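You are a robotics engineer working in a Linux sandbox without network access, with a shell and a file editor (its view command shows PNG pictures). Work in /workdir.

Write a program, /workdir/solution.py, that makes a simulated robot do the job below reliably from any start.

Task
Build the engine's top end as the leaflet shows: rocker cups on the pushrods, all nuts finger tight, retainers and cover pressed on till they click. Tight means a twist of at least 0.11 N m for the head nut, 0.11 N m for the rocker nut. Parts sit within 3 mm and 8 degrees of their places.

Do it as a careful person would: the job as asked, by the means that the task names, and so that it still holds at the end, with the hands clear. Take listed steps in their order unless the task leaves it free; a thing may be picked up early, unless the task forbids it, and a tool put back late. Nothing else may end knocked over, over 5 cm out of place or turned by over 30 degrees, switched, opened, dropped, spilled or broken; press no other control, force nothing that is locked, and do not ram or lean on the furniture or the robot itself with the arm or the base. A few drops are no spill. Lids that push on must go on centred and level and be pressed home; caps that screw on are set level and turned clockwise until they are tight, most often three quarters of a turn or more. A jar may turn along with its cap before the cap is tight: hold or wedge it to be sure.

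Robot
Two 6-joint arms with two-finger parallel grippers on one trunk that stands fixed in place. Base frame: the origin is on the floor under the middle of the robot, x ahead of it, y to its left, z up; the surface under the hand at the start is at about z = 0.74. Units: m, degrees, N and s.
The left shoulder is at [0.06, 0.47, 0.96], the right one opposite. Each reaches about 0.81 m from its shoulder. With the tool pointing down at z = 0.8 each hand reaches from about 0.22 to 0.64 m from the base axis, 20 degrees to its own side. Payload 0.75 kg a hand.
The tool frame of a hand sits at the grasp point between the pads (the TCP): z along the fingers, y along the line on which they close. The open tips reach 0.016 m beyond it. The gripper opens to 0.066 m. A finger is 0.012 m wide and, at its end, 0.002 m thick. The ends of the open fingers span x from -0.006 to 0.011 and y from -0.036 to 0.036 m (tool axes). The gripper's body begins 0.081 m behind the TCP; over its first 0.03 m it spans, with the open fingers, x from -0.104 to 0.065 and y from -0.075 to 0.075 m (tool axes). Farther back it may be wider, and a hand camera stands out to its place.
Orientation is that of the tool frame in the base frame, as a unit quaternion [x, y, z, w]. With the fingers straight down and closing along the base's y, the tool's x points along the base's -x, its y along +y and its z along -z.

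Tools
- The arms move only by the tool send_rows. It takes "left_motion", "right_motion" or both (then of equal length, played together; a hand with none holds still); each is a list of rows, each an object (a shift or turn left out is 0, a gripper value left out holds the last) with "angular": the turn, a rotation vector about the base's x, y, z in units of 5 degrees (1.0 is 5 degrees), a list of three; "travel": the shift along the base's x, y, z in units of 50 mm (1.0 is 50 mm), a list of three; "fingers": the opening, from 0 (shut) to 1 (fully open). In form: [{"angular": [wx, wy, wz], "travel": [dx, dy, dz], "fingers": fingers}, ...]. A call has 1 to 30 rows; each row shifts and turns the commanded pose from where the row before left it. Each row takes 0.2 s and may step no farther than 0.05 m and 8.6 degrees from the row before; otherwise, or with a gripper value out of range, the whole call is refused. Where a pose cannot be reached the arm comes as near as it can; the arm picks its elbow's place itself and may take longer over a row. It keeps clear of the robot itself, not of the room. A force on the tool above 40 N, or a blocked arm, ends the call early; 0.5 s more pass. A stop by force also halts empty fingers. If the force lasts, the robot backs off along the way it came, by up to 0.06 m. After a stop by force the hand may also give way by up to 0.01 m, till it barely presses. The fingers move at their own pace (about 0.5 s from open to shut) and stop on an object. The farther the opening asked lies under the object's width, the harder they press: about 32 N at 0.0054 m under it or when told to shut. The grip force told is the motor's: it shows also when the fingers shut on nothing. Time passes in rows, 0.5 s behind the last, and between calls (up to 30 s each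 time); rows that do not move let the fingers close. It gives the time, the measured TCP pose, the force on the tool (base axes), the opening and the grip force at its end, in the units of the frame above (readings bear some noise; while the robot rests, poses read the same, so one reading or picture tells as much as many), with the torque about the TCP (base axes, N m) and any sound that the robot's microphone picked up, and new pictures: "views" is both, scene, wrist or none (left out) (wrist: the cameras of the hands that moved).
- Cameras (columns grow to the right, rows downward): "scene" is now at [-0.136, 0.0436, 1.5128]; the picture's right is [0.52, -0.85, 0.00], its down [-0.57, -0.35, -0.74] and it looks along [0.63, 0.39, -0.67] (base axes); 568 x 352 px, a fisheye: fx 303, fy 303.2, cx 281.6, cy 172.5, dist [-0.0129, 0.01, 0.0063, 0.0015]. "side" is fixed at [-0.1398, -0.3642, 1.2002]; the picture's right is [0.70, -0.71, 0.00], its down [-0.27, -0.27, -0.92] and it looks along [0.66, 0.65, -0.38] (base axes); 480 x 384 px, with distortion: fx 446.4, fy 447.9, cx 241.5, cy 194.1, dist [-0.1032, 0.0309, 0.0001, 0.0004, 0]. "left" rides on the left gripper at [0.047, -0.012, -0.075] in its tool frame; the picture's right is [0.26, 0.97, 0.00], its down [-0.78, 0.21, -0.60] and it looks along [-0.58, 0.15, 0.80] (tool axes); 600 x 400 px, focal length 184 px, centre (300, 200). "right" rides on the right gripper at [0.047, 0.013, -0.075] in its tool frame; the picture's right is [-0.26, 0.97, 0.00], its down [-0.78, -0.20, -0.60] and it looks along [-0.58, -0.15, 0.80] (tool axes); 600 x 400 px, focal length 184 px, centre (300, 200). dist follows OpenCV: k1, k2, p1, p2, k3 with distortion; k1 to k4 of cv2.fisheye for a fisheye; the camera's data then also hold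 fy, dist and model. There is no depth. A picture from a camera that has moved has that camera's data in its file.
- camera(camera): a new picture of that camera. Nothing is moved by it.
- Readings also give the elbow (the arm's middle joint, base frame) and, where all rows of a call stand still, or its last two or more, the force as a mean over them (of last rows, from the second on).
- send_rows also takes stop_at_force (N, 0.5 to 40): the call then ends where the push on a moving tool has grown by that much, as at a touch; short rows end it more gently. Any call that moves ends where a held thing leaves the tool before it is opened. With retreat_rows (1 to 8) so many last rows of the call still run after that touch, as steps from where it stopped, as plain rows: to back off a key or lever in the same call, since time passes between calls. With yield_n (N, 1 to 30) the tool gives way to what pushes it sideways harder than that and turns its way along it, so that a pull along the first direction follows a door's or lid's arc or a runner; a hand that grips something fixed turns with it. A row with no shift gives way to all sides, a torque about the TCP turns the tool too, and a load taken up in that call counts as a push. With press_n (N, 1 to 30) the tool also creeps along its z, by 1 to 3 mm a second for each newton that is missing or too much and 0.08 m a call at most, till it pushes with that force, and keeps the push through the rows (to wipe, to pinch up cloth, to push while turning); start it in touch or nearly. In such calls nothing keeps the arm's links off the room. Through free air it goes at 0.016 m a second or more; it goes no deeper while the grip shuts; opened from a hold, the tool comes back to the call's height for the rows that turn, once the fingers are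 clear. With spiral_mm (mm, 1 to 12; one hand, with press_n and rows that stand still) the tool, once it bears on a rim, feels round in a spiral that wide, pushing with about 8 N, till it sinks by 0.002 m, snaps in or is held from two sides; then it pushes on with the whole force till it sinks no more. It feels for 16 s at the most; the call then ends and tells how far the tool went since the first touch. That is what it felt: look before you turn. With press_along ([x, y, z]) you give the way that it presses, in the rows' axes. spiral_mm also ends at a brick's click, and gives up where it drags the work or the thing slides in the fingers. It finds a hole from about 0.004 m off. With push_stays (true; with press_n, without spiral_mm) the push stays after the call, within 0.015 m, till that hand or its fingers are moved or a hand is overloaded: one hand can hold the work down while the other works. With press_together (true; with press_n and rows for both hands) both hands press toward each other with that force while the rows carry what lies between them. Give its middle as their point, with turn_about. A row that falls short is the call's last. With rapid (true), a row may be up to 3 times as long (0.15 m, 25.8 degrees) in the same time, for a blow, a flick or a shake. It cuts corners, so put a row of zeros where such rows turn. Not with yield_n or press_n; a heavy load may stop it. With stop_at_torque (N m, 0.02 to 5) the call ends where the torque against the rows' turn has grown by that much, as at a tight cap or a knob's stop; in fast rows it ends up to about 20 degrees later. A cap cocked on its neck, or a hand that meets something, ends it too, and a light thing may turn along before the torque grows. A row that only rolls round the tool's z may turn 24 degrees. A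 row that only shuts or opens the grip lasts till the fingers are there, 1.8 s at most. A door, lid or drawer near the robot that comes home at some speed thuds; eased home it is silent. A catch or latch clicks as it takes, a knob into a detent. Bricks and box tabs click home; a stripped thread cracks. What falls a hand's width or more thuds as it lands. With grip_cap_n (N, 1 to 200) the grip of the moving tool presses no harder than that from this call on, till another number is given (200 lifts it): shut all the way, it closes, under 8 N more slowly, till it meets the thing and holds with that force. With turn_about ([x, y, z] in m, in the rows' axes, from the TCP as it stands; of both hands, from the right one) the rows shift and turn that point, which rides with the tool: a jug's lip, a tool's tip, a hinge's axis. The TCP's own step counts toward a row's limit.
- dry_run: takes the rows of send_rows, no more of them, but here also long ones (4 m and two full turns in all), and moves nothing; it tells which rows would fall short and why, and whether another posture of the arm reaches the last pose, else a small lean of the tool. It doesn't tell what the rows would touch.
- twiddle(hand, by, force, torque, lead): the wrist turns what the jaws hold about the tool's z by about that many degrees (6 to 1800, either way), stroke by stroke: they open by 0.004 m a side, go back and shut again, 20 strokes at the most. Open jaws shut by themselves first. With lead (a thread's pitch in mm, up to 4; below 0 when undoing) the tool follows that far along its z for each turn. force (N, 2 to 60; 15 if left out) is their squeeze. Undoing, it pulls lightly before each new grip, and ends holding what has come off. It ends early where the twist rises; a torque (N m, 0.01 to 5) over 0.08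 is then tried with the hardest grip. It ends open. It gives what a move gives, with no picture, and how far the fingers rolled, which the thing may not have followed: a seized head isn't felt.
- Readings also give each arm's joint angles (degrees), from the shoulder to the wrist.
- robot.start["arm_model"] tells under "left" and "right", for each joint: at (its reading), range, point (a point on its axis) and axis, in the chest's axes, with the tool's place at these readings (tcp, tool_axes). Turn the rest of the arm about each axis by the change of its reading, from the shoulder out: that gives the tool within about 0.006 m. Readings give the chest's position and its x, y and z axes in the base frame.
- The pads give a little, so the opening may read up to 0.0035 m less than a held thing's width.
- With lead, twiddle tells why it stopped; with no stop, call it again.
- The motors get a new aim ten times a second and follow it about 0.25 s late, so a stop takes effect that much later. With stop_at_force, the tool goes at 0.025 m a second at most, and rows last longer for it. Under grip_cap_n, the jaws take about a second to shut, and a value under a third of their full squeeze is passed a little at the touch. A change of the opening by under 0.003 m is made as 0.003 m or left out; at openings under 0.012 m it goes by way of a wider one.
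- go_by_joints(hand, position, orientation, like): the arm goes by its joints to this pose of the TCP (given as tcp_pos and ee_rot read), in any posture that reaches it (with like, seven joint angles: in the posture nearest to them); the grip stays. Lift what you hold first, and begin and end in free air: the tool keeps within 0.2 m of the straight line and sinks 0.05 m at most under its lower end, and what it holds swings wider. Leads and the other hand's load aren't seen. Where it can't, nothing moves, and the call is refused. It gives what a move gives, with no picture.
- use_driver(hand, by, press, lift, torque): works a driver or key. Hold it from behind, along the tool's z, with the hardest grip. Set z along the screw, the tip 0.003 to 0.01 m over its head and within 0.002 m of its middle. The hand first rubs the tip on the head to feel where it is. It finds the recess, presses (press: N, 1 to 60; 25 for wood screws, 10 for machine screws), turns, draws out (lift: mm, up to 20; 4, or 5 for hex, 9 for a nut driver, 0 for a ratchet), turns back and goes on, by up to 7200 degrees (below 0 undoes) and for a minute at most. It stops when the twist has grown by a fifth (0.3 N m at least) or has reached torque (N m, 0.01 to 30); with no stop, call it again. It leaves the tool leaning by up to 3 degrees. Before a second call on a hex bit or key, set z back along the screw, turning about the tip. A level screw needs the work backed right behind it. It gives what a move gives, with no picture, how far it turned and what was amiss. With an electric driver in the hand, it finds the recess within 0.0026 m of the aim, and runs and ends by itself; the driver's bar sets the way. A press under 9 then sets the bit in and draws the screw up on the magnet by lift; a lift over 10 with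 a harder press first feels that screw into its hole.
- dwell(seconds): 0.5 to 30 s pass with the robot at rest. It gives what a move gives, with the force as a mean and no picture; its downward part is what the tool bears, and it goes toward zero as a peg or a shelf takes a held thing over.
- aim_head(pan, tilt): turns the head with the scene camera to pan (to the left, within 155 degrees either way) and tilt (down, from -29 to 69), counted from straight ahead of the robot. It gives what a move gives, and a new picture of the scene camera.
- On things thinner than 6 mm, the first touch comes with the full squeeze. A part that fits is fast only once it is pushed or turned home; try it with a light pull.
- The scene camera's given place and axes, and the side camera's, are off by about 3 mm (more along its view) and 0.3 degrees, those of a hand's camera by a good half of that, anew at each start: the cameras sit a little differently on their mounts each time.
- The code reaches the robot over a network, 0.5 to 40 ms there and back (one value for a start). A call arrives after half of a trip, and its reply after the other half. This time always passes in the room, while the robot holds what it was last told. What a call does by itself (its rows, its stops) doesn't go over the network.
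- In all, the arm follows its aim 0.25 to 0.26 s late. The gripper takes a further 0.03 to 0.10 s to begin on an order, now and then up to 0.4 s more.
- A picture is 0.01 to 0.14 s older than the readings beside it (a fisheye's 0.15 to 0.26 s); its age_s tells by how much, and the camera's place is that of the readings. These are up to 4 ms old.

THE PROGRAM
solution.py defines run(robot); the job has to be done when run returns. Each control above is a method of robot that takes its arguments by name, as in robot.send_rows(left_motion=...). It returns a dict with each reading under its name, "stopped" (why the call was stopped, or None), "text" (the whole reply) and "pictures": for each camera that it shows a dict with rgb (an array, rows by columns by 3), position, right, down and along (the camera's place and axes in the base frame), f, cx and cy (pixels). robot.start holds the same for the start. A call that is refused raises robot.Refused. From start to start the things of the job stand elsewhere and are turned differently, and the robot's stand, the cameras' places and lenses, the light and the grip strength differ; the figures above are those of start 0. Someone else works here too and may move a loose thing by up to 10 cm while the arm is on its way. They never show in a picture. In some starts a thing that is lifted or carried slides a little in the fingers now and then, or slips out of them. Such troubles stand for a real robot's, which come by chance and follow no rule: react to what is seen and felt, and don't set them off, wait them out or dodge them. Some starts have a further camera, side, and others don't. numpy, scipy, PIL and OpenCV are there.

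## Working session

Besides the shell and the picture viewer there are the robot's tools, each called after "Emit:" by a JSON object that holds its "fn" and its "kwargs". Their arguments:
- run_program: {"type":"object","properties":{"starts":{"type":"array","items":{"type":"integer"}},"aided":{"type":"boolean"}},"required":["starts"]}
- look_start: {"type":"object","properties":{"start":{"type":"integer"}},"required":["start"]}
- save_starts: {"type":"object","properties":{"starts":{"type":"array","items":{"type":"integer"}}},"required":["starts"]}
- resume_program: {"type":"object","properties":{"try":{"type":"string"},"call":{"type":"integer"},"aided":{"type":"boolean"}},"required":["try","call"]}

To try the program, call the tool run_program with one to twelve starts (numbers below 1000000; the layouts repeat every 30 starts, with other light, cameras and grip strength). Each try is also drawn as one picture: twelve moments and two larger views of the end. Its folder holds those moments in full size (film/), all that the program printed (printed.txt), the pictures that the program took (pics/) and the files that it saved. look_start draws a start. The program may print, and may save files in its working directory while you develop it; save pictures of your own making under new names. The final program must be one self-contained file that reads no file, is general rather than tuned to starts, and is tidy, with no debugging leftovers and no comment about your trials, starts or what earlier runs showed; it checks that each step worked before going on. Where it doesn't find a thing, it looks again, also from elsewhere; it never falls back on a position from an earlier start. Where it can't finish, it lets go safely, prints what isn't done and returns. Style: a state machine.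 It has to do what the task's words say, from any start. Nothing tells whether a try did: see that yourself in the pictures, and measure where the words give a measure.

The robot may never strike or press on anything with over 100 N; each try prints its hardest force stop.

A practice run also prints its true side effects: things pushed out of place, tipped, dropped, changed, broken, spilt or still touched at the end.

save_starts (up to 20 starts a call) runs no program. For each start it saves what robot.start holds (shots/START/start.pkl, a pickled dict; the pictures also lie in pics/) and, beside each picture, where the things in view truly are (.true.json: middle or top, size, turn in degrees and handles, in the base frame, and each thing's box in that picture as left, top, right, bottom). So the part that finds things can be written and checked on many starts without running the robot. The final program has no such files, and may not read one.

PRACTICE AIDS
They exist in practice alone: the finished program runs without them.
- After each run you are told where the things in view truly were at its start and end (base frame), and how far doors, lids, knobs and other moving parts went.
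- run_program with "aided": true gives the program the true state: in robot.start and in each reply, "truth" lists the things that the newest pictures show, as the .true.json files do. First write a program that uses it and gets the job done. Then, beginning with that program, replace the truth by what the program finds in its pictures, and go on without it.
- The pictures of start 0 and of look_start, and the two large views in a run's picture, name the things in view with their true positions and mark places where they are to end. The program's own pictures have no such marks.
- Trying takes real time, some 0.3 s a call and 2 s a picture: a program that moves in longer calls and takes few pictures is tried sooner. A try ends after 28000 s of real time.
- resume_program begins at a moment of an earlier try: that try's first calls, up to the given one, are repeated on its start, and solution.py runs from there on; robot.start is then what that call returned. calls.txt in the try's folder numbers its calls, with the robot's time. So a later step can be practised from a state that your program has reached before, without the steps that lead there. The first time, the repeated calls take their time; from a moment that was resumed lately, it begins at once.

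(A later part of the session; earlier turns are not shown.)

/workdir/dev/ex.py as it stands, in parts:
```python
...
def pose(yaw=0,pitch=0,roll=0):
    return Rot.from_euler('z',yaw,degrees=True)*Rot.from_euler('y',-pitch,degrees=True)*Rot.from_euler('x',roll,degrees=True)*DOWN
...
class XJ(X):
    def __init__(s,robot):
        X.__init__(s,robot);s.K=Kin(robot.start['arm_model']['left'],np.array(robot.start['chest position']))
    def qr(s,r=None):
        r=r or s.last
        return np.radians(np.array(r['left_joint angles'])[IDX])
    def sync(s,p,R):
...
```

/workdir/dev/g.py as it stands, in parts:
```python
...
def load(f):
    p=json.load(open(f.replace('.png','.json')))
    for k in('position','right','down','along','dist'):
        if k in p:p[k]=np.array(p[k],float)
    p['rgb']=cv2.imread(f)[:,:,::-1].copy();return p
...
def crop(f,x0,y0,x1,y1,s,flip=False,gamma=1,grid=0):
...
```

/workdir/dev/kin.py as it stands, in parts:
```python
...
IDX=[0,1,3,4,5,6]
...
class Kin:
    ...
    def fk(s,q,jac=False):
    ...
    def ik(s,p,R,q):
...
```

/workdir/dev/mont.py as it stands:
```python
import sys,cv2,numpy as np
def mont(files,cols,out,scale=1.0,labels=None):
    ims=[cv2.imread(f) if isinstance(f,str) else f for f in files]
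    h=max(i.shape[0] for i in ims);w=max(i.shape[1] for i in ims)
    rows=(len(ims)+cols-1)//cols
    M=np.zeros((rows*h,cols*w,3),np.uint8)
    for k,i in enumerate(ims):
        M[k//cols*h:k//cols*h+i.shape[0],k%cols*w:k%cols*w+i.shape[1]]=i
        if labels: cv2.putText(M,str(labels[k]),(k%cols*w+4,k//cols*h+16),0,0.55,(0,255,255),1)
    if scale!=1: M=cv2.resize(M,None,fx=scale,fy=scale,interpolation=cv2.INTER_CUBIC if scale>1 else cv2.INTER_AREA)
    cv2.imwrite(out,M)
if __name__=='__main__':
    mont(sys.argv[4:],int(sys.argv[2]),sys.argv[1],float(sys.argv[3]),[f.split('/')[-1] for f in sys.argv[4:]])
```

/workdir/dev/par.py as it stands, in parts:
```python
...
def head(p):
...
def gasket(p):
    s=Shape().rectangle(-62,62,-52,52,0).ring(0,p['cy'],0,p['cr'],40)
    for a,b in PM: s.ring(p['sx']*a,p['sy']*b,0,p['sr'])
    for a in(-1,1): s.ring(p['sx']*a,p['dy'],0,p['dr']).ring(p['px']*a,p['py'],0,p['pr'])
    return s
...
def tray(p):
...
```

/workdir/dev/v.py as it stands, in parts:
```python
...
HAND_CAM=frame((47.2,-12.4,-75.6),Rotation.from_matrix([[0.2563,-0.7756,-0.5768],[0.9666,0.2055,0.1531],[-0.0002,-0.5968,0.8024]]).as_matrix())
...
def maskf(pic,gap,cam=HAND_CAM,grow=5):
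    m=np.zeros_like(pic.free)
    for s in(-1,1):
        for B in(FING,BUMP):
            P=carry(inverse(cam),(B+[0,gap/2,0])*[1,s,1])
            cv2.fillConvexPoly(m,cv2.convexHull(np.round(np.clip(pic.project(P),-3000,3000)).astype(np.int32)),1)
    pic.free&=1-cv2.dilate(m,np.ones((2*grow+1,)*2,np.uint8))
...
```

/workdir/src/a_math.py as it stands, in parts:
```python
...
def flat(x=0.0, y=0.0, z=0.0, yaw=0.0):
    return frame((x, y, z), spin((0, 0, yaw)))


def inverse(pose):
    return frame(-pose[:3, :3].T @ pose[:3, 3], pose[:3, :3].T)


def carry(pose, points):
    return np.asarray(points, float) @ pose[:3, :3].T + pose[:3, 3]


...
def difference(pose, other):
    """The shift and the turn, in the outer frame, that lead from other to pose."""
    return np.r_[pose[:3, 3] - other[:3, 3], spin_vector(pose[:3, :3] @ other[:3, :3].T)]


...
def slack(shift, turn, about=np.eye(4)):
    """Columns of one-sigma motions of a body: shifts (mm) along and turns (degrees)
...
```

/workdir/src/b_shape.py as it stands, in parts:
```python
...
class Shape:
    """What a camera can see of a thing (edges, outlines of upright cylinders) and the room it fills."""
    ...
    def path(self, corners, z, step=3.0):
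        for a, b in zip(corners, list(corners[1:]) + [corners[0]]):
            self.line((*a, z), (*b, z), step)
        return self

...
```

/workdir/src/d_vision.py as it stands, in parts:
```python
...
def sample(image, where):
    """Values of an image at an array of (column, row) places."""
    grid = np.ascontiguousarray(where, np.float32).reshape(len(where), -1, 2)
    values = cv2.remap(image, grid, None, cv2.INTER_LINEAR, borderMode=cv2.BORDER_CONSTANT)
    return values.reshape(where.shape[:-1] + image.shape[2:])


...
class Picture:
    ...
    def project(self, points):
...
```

View /workdir/tmp/m.png

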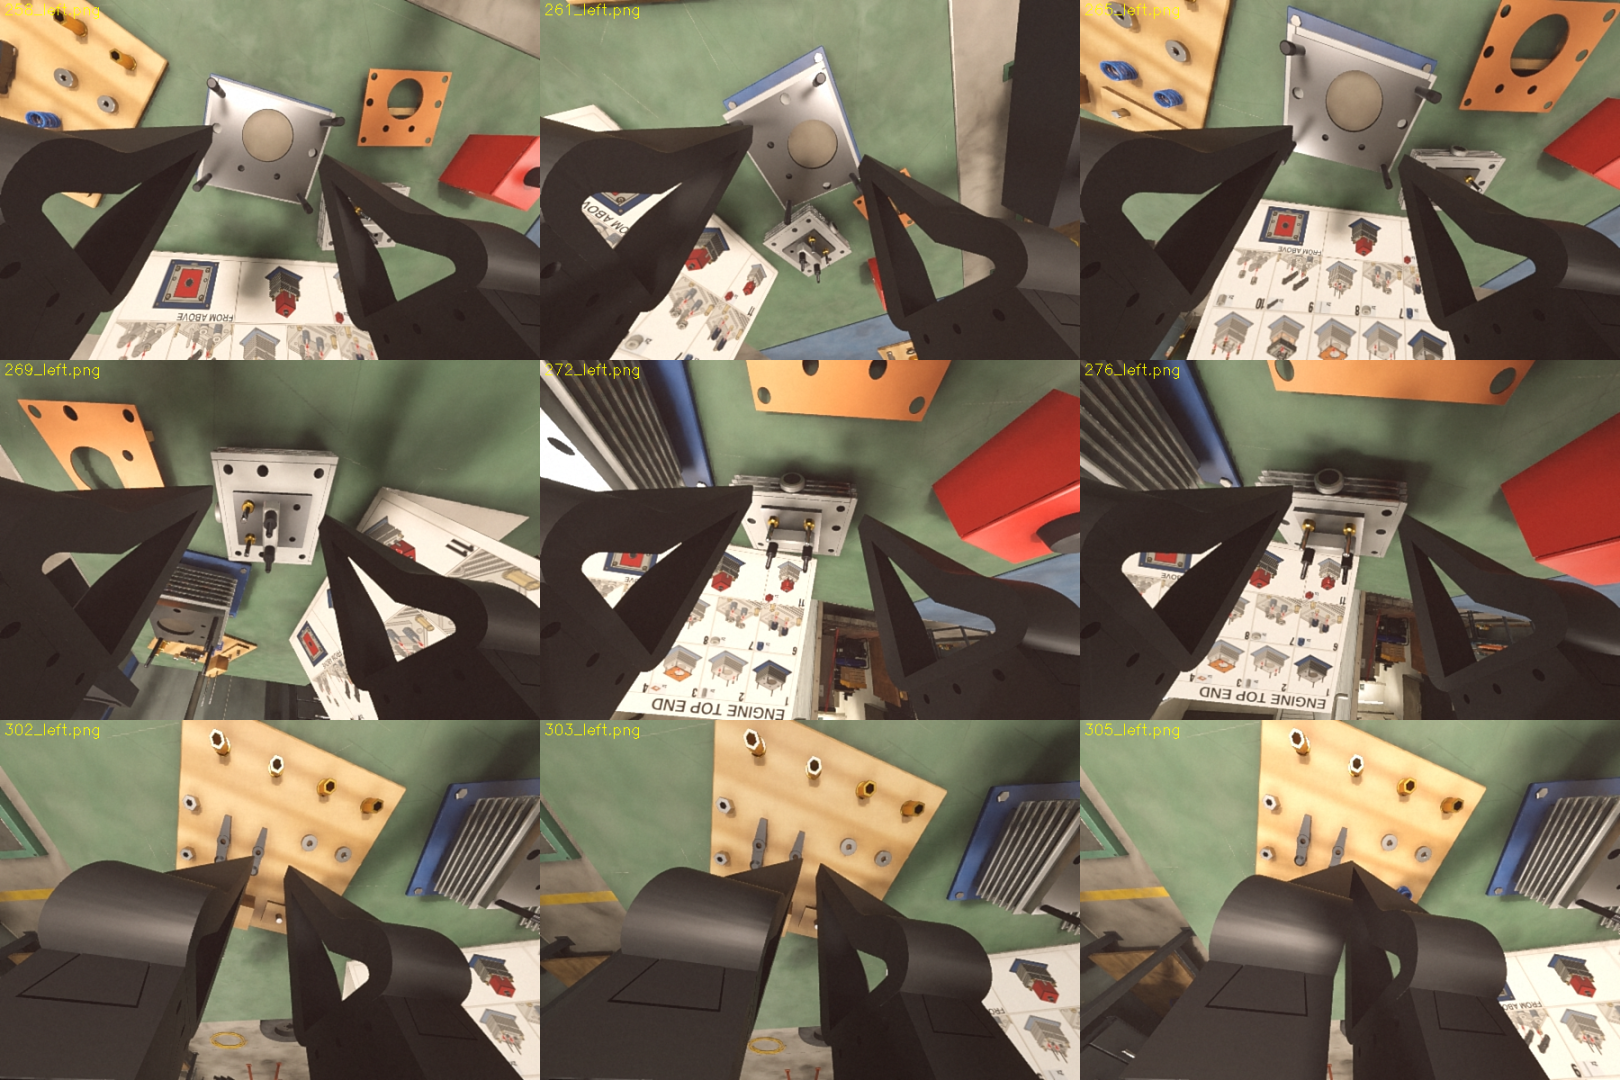

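```bash
cd /workdir/dev; cat > t1.py <<'E'
from ex import *
import pickle
L=pickle.load(open('/workdir/runs/006_start0/log.pkl','rb'))
st=pickle.load(open('/workdir/shots/0/start.pkl','rb'))
K=Kin(st['arm_model']['left'],np.array(st['chest position']))
E=[];T=[];Q=[]
for i,r in enumerate(L):
    if 'cmdq' not in r: continue
    q=np.radians(np.array(r['left_joint angles'])[IDX])
    if np.linalg.norm(r['cmd']-r['left_tcp_pos'])>.08: continue
    qc=K.ik(r['cmd'],Rot.from_quat(r['cmdq']).as_matrix(),q)
    J=K.fk(q,True)[2]
    tau=J.T@np.r_[r['left_ft_force'],r['left_ft_torque']]
    E.append(np.degrees(qc-q));T.append(tau);Q.append(np.degrees(q))
E=np.array(E);T=np.array(T);Q=np.array(Q)
print(len(E))
import cv2
im=np.full((700,1500,3),255,np.uint8)
for j in range(6):
    A=np.c_[T[:,j],np.ones(len(T))];c=np.linalg.lstsq(A,E[:,j],rcond=None)[0]
    print(j,c,(E[:,j]-A@c).std(),E[:,j].std())
    ox,oy=j%3*500,j//3*350
    for k,(t,e) in enumerate(zip(T[:,j],E[:,j])):
        cv2.circle(im,(int(ox+20+460*(t-T[:,j].min())/np.ptp(T[:,j])),int(oy+330-310*(e-E[:,j].min())/np.ptp(E[:,j]))),2,(255-k*255//len(E),0,k*255//len(E)),-1)
    cv2.putText(im,'j%d tau %.2f..%.2f e %.2f..%.2f'%(j,T[:,j].min(),T[:,j].max(),E[:,j].min(),E[:,j].max()),(ox+20,oy+15),0,.5,(0,0,0))
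cv2.imwrite('/workdir/tmp/m.png',im)
for i in list(range(0,60)): print(i,L[i]['tag'],Q[i].round(2),E[i].round(2))
E
python3 t1.py
```

```text
266
0 [-0.2847  0.0099] 0.3601296431390696 0.3651798366934076
1 [ 0.2308 -0.6217] 1.3469115164524355 1.3490456764263261
2 [-0.8208 -0.6501] 2.1161885372967704 2.1779831100462848
3 [0.1449 0.2013] 0.8584136344439524 0.8585376648426053
4 [1.3731 0.4453] 1.8230524309474423 1.8972898491539059
5 [ 0.0313 -0.1469] 0.7116640488743975 0.7116643613174686
0  [19.9 11.4 96.5  0.  72.4 20. ] [-0.37  0.06 -0.01  0.01 -0.3  -0.51]
1 sync [19.7 11.5 96.6  0.  72.1 19.8] [-0.17 -0.04 -0.11  0.01 -0.   -0.31]
2 dwell [16.7 11.6 96.8  0.  72.1 19.3] [-0.17 -0.14 -0.31  0.01 -0.    0.19]
3 j0 [21.3 11.6 96.9  0.1 71.9 19.6] [ 0.23 -0.14 -0.41 -0.09  0.2  -0.11]
4 j0 [21.4 11.6 96.9  0.  71.9 19.6] [ 0.13 -0.14 -0.41  0.01  0.2  -0.11]
5 j0 [21.5 11.6 96.9  0.  71.9 19.6] [ 0.13 -0.14 -0.41  0.01  0.2  -0.11]
6 j0 [21.6 11.7 96.9  0.  71.9 19.6] [ 0.13 -0.24 -0.41  0.01  0.2  -0.11]
7 j0 [21.7 11.7 96.9  0.  71.9 19.6] [ 0.13 -0.24 -0.41  0.01  0.2  -0.11]
8 j0 [21.9 11.7 96.9  0.  71.9 19.6] [ 0.03 -0.24 -0.41  0.01  0.2  -0.11]
9 j0 [21.9 11.7 96.9  0.  71.9 19.7] [ 0.13 -0.24 -0.41  0.01  0.2  -0.21]
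10 j0 [22.  11.7 96.9  0.  71.9 19.6] [ 0.13 -0.24 -0.41  0.01  0.2  -0.11]
11 j0 [22.  11.7 96.9  0.  71.9 19.6] [-0.12 -0.24 -0.41  0.01  0.2  -0.11]
12 j0 [21.8 11.7 96.9  0.  71.9 19.4] [-0.17 -0.24 -0.41  0.01  0.2   0.09]
13 j0 [21.5 11.7 96.9  0.  71.9 19.4] [-0.12 -0.24 -0.41  0.01  0.2   0.09]
14 j0 [21.4 11.7 96.9  0.  71.9 19.4] [-0.27 -0.24 -0.41  0.01  0.2   0.09]
15 j0 [21.2 11.7 96.9  0.  71.9 19.4] [-0.32 -0.24 -0.41  0.01  0.2   0.09]
16 j0 [21.  11.7 97.   0.  71.9 19.5] [-0.37 -0.24 -0.51  0.01  0.2  -0.01]
17 j0 [20.7 11.7 97.   0.  71.9 19.5] [-0.32 -0.24 -0.51  0.01  0.2  -0.01]
18 j0 [20.4 11.7 96.9  0.  71.9 19.5] [-0.27 -0.24 -0.41  0.01  0.2  -0.01]
19 j0 [20.2 11.8 96.9  0.  71.9 19.5] [-0.32 -0.34 -0.41  0.01  0.2  -0.01]
20 j0 [20.  11.8 96.9  0.  71.9 19.5] [-0.37 -0.34 -0.41  0.01  0.2  -0.01]
21 j0 [19.8 11.8 96.9  0.  71.9 19.6] [-0.42 -0.34 -0.41  0.01  0.2  -0.11]
22 j0 [19.5 11.8 96.9  0.  71.9 19.6] [-0.37 -0.34 -0.41  0.01  0.2  -0.11]
23 j0 [19.4 11.8 96.9  0.  71.9 19.6] [-0.52 -0.34 -0.41  0.01  0.2  -0.11]
24 j0 [19.1 11.8 96.9  0.  71.9 19.6] [-0.47 -0.34 -0.41  0.01  0.2  -0.11]
25 j0 [18.7 11.8 96.9  0.  71.9 19.6] [-0.32 -0.34 -0.41  0.01  0.2  -0.11]
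26 j0 [18.4 11.8 96.9  0.  71.9 19.6] [-0.27 -0.34 -0.41  0.01  0.2  -0.11]
27 j0 [18.3 11.8 96.9  0.  71.9 19.6] [-0.42 -0.34 -0.41  0.01  0.2  -0.11]
28 j0 [17.9 11.8 96.9  0.  71.9 19.6] [-0.27 -0.34 -0.41  0.01  0.2  -0.11]
29 j0 [17.6 11.8 96.9  0.  71.9 19.5] [-0.22 -0.34 -0.41  0.01  0.2  -0.01]
30 j0 [17.4 11.8 96.9  0.  71.8 19.5] [-0.27 -0.34 -0.41  0.01  0.3  -0.01]
31 j0 [17.2 11.8 96.9  0.  71.8 19.5] [-0.32 -0.34 -0.41  0.01  0.3  -0.01]
32 j0 [17.  11.8 97.   0.  71.8 19.5] [-0.37 -0.34 -0.51  0.01  0.3  -0.01]
33 j0 [16.9 11.8 97.   0.  71.9 19.5] [-0.27 -0.34 -0.51  0.01  0.2  -0.01]
34 j0 [17.5 11.9 97.   0.  71.9 19.6] [ 0.13 -0.44 -0.51  0.01  0.2  -0.11]
35 j0 [18.6 11.9 97.   0.  72.  19.7] [ 0.03 -0.44 -0.51  0.01  0.1  -0.21]
36 j0 [19.6 11.9 97.   0.  72.  19.8] [ 0.03 -0.44 -0.51  0.01  0.1  -0.31]
37 j0 [20.5 11.9 97.  -0.1 72.  19.8] [ 0.13 -0.44 -0.51  0.11  0.1  -0.31]
38 j0 [19.9 11.9 96.9 -0.1 72.  19.6] [-0.37 -0.44 -0.41  0.11  0.1  -0.11]
39 j0 [19.6 10.6 96.9 -0.1 72.  19.4] [-0.07 -2.14 -0.41  0.11  0.1   0.09]
40 j1 [19.5 13.4 96.9  0.  72.  19.3] [ 0.03  0.06 -0.41  0.01  0.1   0.19]
41 j1 [19.5 13.6 96.9  0.  72.  19.3] [ 0.03 -0.14 -0.41  0.01  0.1   0.19]
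42 j1 [19.5 13.6 96.9  0.  72.  19.3] [ 0.03 -0.04 -0.41  0.01  0.1   0.19]
43 j1 [19.5 13.6 96.9  0.  71.9 19.3] [ 0.03  0.06 -0.41  0.01  0.2   0.19]
44 j1 [19.5 14.  96.9  0.  71.9 19.3] [ 0.03 -0.24 -0.41  0.01  0.2   0.19]
45 j1 [19.5 14.  96.9  0.  71.9 19.3] [ 0.03 -0.14 -0.41  0.01  0.2   0.19]
46 j1 [19.5 14.2 96.9  0.  71.9 19.3] [ 0.03 -0.24 -0.41  0.01  0.2   0.19]
47 j1 [19.5 14.2 96.9  0.  71.9 19.3] [ 0.03 -0.14 -0.41  0.01  0.2   0.19]
48 j1 [19.5 14.2 96.9  0.  71.9 19.3] [ 0.03 -0.39 -0.41  0.01  0.2   0.19]
49 j1 [19.5 14.2 96.9  0.  72.  19.3] [ 0.03 -0.64 -0.41  0.01  0.1   0.19]
50 j1 [19.5 14.2 96.9  0.1 72.1 19.3] [ 0.03 -0.89 -0.41 -0.09 -0.    0.19]
51 j1 [19.5 14.2 96.9  0.  72.  19.3] [ 0.03 -1.14 -0.41  0.01  0.1   0.19]
52 j1 [19.5 14.2 96.9  0.1 72.  19.3] [ 0.03 -1.39 -0.41 -0.09  0.1   0.19]
53 j1 [19.5 14.2 96.9  0.1 72.  19.3] [ 0.03 -1.64 -0.41 -0.09  0.1   0.19]
54 j1 [19.5 14.2 96.8 -0.1 72.  19.4] [ 0.03 -1.89 -0.31  0.11  0.1   0.09]
55 j1 [19.5 14.2 96.8 -0.1 72.  19.4] [ 0.03 -2.14 -0.31  0.11  0.1   0.09]
56 j1 [19.5 14.2 96.8  0.  72.  19.4] [ 0.03 -2.39 -0.31  0.01  0.1   0.09]
57 j1 [19.6 13.8 96.8 -0.2 72.2 19.6] [-0.07 -2.24 -0.31  0.21 -0.1  -0.11]
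58 j1 [19.6 13.6 96.8  0.1 72.2 19.5] [-0.07 -2.29 -0.31 -0.09 -0.1  -0.01]
59 j1 [19.6 13.4 96.8 -0.1 72.2 19.5] [-0.07 -2.34 -0.31  0.11 -0.1  -0.01]
```

View /workdir/tmp/m.png

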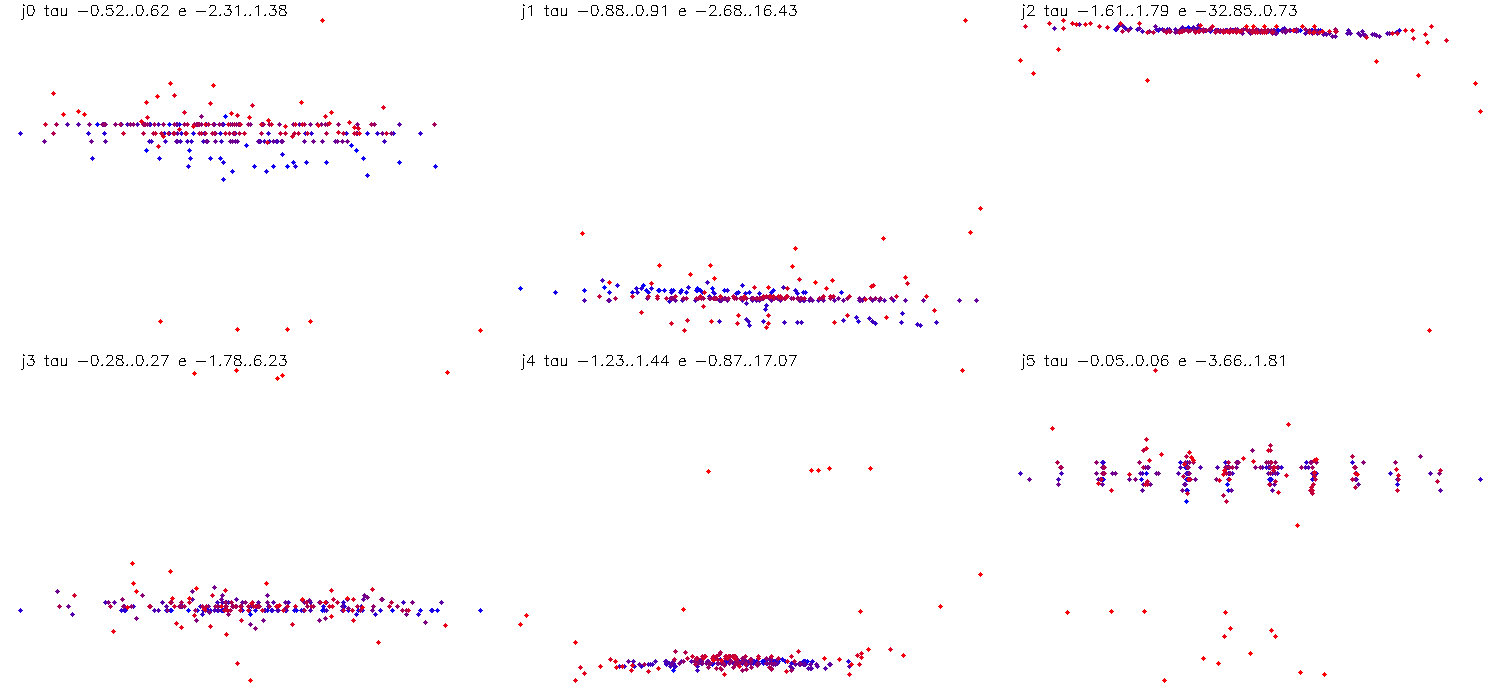

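```bash
cd /workdir/dev; cat > t2.py <<'E'
from par import *
p1=pickle.load(open('../tmp/p1.pkl','rb'));p2=pickle.load(open('../tmp/p2.pkl','rb'))
P=list(p1.values() if isinstance(p1,dict) else p1)+list(p2.values() if isinstance(p2,dict) else p2)
G,H,B,C,T=P
def truth(s):
    th=json.load(open(f'../shots/{s}/pics/000_scene.true.json'))['things']
    for c in('left','right','side'):
        f=f'../shots/{s}/pics/000_{c}.true.json'
        if os.path.exists(f): th+=json.load(open(f))['things']
    o={}
    for t in th:
        c=np.array(t['centre'])*1000;y=t['yaw']*DEG
        if 'gasket' in t['name']: o['gasket']=flat(c[0],c[1],756,y)
        if t['name']=='cylinder head': o['head']=flat(c[0],c[1],771.5,y)@flat(0,4)
    n=np.unique(np.array([t['centre'] for t in th if t['name']=='head nut']),axis=0)
    if len(n)==4:
        c=n.mean(0)*1000;d=n[n[:,1].argmin()]-n[n[:,1].argmax()];o['tray']=flat(c[0],c[1],750,math.atan2(d[1],d[0]))
    return o
if __name__=='__main__':
  for s in range(30):
    o=truth(s)
    pic=Picture(load(f'../shots/{s}/pics/000_left.png'));maskf(pic,66)
    sh=Shape()
    for k,m in(('gasket',gasket(G)),('head',head(H)),('tray',tray(T))):
        if k in o: sh.add(m,o[k])
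    tool=pic.pose@inverse(HAND_CAM)
    F=pic.fit(sh,inverse(pic.pose),slack(4,3,tool),count=10)
    true=inverse(F.pose)@inverse(HAND_CAM)
    d=difference(true,tool)
    print(s,list(o),'%.2f %4d'%(F.support,F.length),tool[:3,3].round(),d[:3].round(1),(d[3:]/DEG).round(1))
E
python3 t2.py
```

```text
0 ['gasket', 'head', 'tray'] 0.68 1725 [ 340.  246. 1067.] [-0.1  0.1 -1.4] [-0.8  0.7  0.2]
1 ['gasket', 'head', 'tray'] 0.70 2201 [ 356.  285. 1075.] [ 3.   0.6 -0.1] [ 0.5 -0.4  0.1]
2 ['gasket', 'head', 'tray'] 0.67 2802 [ 350.  373. 1108.] [-1.8 -1.9  3. ] [0.5 0.7 2.1]
3 ['gasket', 'head', 'tray'] 0.69 1126 [ 300.  188. 1087.] [2.7 0.5 0.1] [ 0.5  1.4 -0.6]
4 ['gasket', 'head', 'tray'] 0.73 2640 [ 352.  315. 1074.] [4.6 0.7 0. ] [ 3.4 -3.4 -1. ]
5 ['gasket', 'head', 'tray'] 0.69 2055 [ 343.  239. 1038.] [-3.2  2.8 -0.3] [-0.3  2.6 -1.4]
6 ['gasket', 'head', 'tray'] 0.69 2127 [ 343.  240. 1100.] [ 2.6 -0.8 -1.7] [ 2.6 -1.9  0.5]
7 ['gasket', 'head', 'tray'] 0.72 2340 [ 344.  325. 1047.] [ 3.7  1.3 -0.7] [ 3.3 -0.9 -1.4]
8 ['gasket', 'head', 'tray'] 0.67 2370 [ 317.  324. 1125.] [ 0.   2.6 -1.8] [ 2.6 -0.6  2. ]
9 ['gasket', 'head', 'tray'] 0.63 2348 [ 351.  323. 1040.] [ 1.1 -0.1  0. ] [-1.1  0.7  1.1]
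10 ['gasket', 'head', 'tray'] 0.67 1538 [ 333.  253. 1036.] [-1.3 -5.6  2.4] [-1.8  0.4 -1.9]
11 ['gasket', 'head', 'tray'] 0.70 1198 [ 290.  204. 1122.] [1.8 0.4 0.9] [2.5 0.2 1.8]
12 ['gasket', 'head', 'tray'] 0.66 2837 [ 310.  331. 1120.] [ 0.5 -2.1  1.6] [ 1.5 -3.7 -2. ]
13 ['gasket', 'head', 'tray'] 0.73 1989 [ 310.  282. 1096.] [-0.7 -1.6  0.3] [ 1.2 -1.   0.3]
14 ['gasket', 'head', 'tray'] 0.69 2711 [ 406.  360. 1079.] [ 1.3 -1.8  1.9] [ 1.8 -1.4 -1.6]
15 ['gasket', 'head', 'tray'] 0.70 2545 [ 429.  343. 1073.] [-3.4 -2.9  3.2] [-4.3 -0.4  4.4]
16 ['gasket', 'head', 'tray'] 0.71 1748 [ 321.  270. 1082.] [ 4.  -2.6  0.1] [ 0.6 -1.8 -2.1]
17 ['gasket', 'head', 'tray'] 0.68 1364 [ 284.  213. 1121.] [ 1.3 -3.  -0.4] [-2.3  2.1 -1.6]
18 ['gasket', 'head', 'tray'] 0.70 2924 [ 393.  402. 1067.] [ 0.7 -0.3 -0.5] [-1.2 -0.5  0.5]
19 ['gasket', 'head', 'tray'] 0.64 2443 [ 344.  353. 1135.] [ 1.3  1.3 -0. ] [-0.2  1.6 -1.1]
20 ['gasket', 'head', 'tray'] 0.73 2163 [ 323.  266. 1118.] [ 0.8 -1.6  1. ] [ 1.4 -0.3 -0.5]
21 ['gasket', 'head', 'tray'] 0.67 2689 [ 346.  366. 1109.] [-1.3 -6.8 -0.1] [-3.2 -2.3  0.1]
22 ['gasket', 'head', 'tray'] 0.73 2674 [ 363.  330. 1099.] [-1.7 -2.4  4.6] [ 1.3 -1.6  0.3]
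23 ['gasket', 'head', 'tray'] 0.71 2150 [ 338.  245. 1052.] [ 8.5 -1.  -2.8] [ 4.6 -4.4 -3.8]
24 ['gasket', 'head', 'tray'] 0.65 2468 [ 448.  392. 1048.] [-0.6  0.7  0.8] [ 4.4 -0.5 -1. ]
25 ['gasket', 'head', 'tray'] 0.73 1643 [ 347.  235. 1042.] [-2.6 -8.8 -3.1] [-3.9 -1.  -0.4]
26 ['gasket', 'head', 'tray'] 0.73 2633 [ 345.  339. 1090.] [1.9 1.3 2.3] [ 3.8 -1.6 -0.5]
27 ['gasket', 'head', 'tray'] 0.69 2078 [ 343.  342. 1110.] [-1.8 -2.2  2.1] [-0.8 -0.6 -0.2]
28 ['gasket', 'head', 'tray'] 0.64 1901 [ 341.  242. 1087.] [ 4.9  0.5 -2.6] [ 2.4 -1.3 -0.1]
29 ['gasket', 'head', 'tray'] 0.70 1641 [ 332.  254. 1115.] [ 3.3  1.6 -2.2] [ 1.8  0.9 -1.8]
```

```bash
cd /workdir; python3 dev/mont.py tmp/m.png 3 1.0 $(for s in 1 3 6 9 11 14 17 20 23 25 27 29; do echo shots/$s/pics/000_scene.png; done)
```

```text
(no output)
```

View /workdir/tmp/m.png

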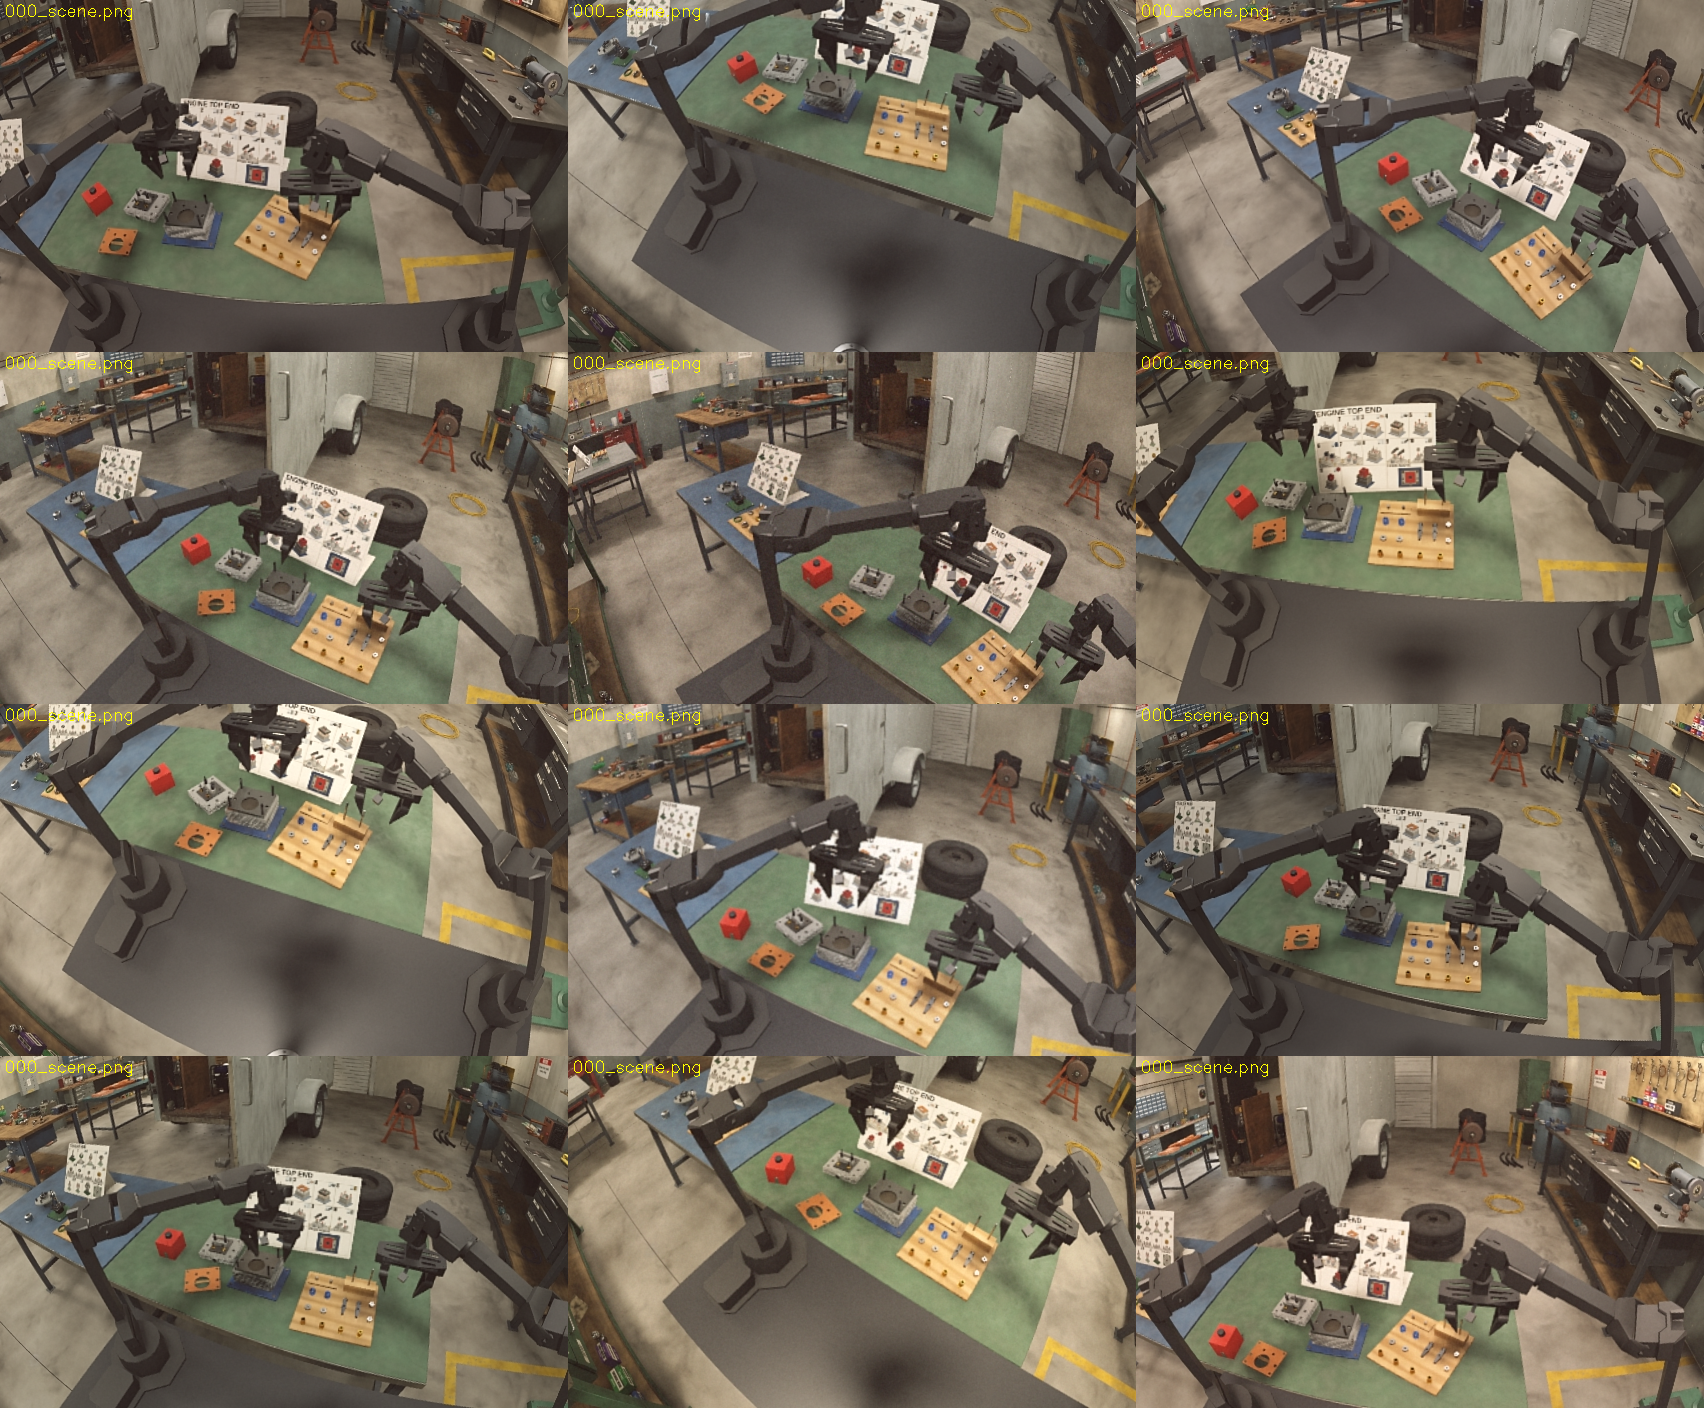

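```bash
cd /workdir/dev; cat > t3.py <<'E'
from t2 import *
def lc(rgb):
    l=np.log(rgb.astype(np.float32)+12);return np.dstack([l[...,0]-l[...,1],l[...,2]-l[...,1],l[...,1]])
out={}
ims=[]
for s in range(30):
    o=truth(s);pic=Picture(load(f'../shots/{s}/pics/000_scene.png'));c=lc(pic.colour);iv=inverse(pic.pose)
    gx,gy=np.meshgrid(np.arange(100,900,3.),np.arange(-300,1000,3.),indexing='ij')
    P=np.dstack([gx,gy,0*gx+745]);uv=pic.project(carry(iv,P));top=sample(c,uv)
    t=np.median(top[50:150,130:350].reshape(-1,3),0)
    at=lambda T,p:np.median(sample(c,pic.project(carry(iv@T,np.array(p,float)))[None])[0],0)-t
    r=dict(table=t,gasket=at(o['gasket'],[(40,20,0),(-40,20,0),(0,40,0),(40,-30,0),(-40,-30,0)]),
      head=at(o['head'],[(45,20,0),(-45,20,0),(0,-48,0),(45,-28,0),(-45,-28,0)]),tray=at(o['tray'],[(0,20,0),(-60,20,0),(60,20,0),(-60,90,0),(-10,90,0)]))
    for k,v in r.items(): out.setdefault(k,[]).append(v)
    if s%5==0:
        ims.append(sample(pic.rgb,uv)[::-1,::-1,::-1].copy())
        ims.append(np.clip((top-t)[::-1,::-1]*[100,200,80]+[70,128,100],0,255).astype(np.uint8)[...,[1,2,0]])
    if s==0:
        for nm,(u,v) in dict(cover=(205,172),coverside=(203,182),blue=(318,228),leaf=(300,150),dark=(200,110),deck=(290,200)).items(): print(nm,c[v,u]-t)
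for k,v in out.items(): v=np.array(v);print(k,v.mean(0),v.std(0),v.min(0),v.max(0))
mont(ims,4,'../tmp/m.png')
E
python3 t3.py
```

```text
cover [ 1.0142  0.0646 -0.503 ]
coverside [ 1.1193  0.0712 -0.8705]
blue [-0.0539  0.3619 -0.1827]
leaf [ 0.2955  0.1906 -1.0669]
dark [ 0.2117  0.1506 -0.8376]
deck [ 0.1498  0.1215 -0.1498]
table [-0.0383 -0.2187  4.8464] [0.034  0.0289 0.0807] [-0.1048 -0.2934  4.7138] [ 0.0246 -0.165   5.0481]
gasket [ 0.4855 -0.2479  0.0105] [0.0418 0.0203 0.0774] [ 0.3895 -0.2715 -0.1406] [ 0.5438 -0.1984  0.2082]
head [0.0875 0.1461 0.2252] [0.0368 0.0103 0.0936] [ 0.0072  0.1242 -0.1334] [0.1337 0.1652 0.36  ]
tray [ 0.2428 -0.1322  0.3797] [0.0389 0.0217 0.0269] [ 0.1539 -0.1681  0.3178] [ 0.294  -0.0869  0.4417]
```

View /workdir/tmp/m.png

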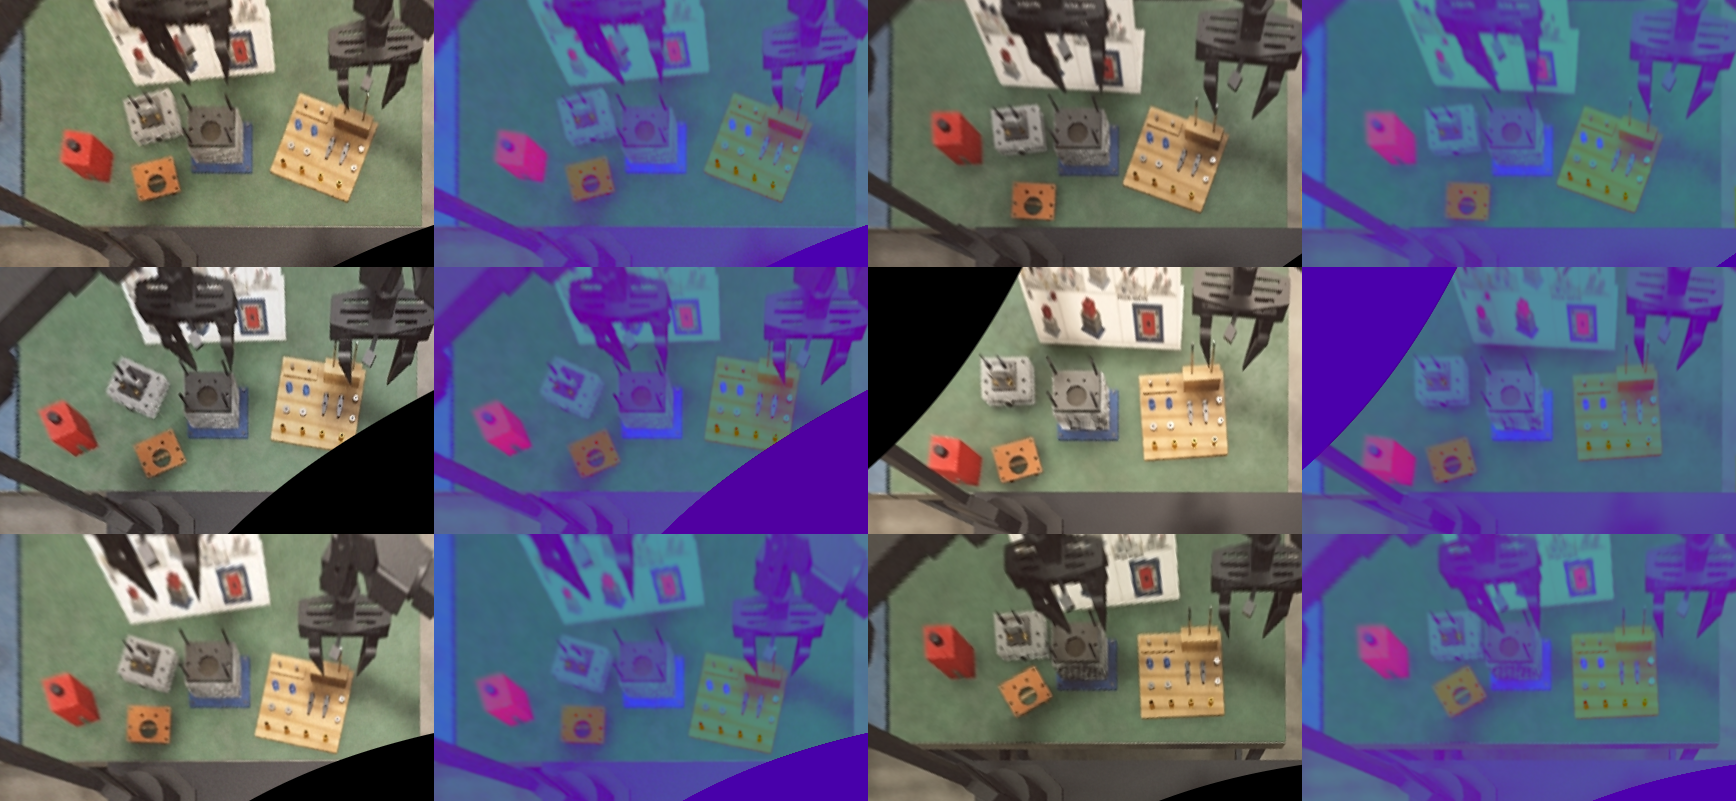

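```bash
cd /workdir/dev; df -h /workdir | tail -1; cat > t4.py <<'E'
from par import *
fs=sorted(glob.glob('/workdir/runs/006_start0/pics/*left.png'))[-6:]
L=pickle.load(open('/workdir/runs/006_start0/log.pkl','rb'))
print([(r['left_finger_gap'],list(r.get('pictures',{}))) for r in L[-8:]])
ims=[crop(f,170,110,430,290,3,gamma=.5,grid=20) for f in [fs[0],fs[2],fs[3],fs[5]]]
mont(ims,2,'../tmp/m.png')
E
python3 t4.py
```

```text
/dev/vda        252G  1.6G   80G   2% /
[(0.0659, ['left']), (0.0659, []), (0.0659, ['left']), (0.05, ['left']), (0.0331, ['left']), (0.0202, ['left']), (0.0101, ['left']), (0.0, ['left'])]
```

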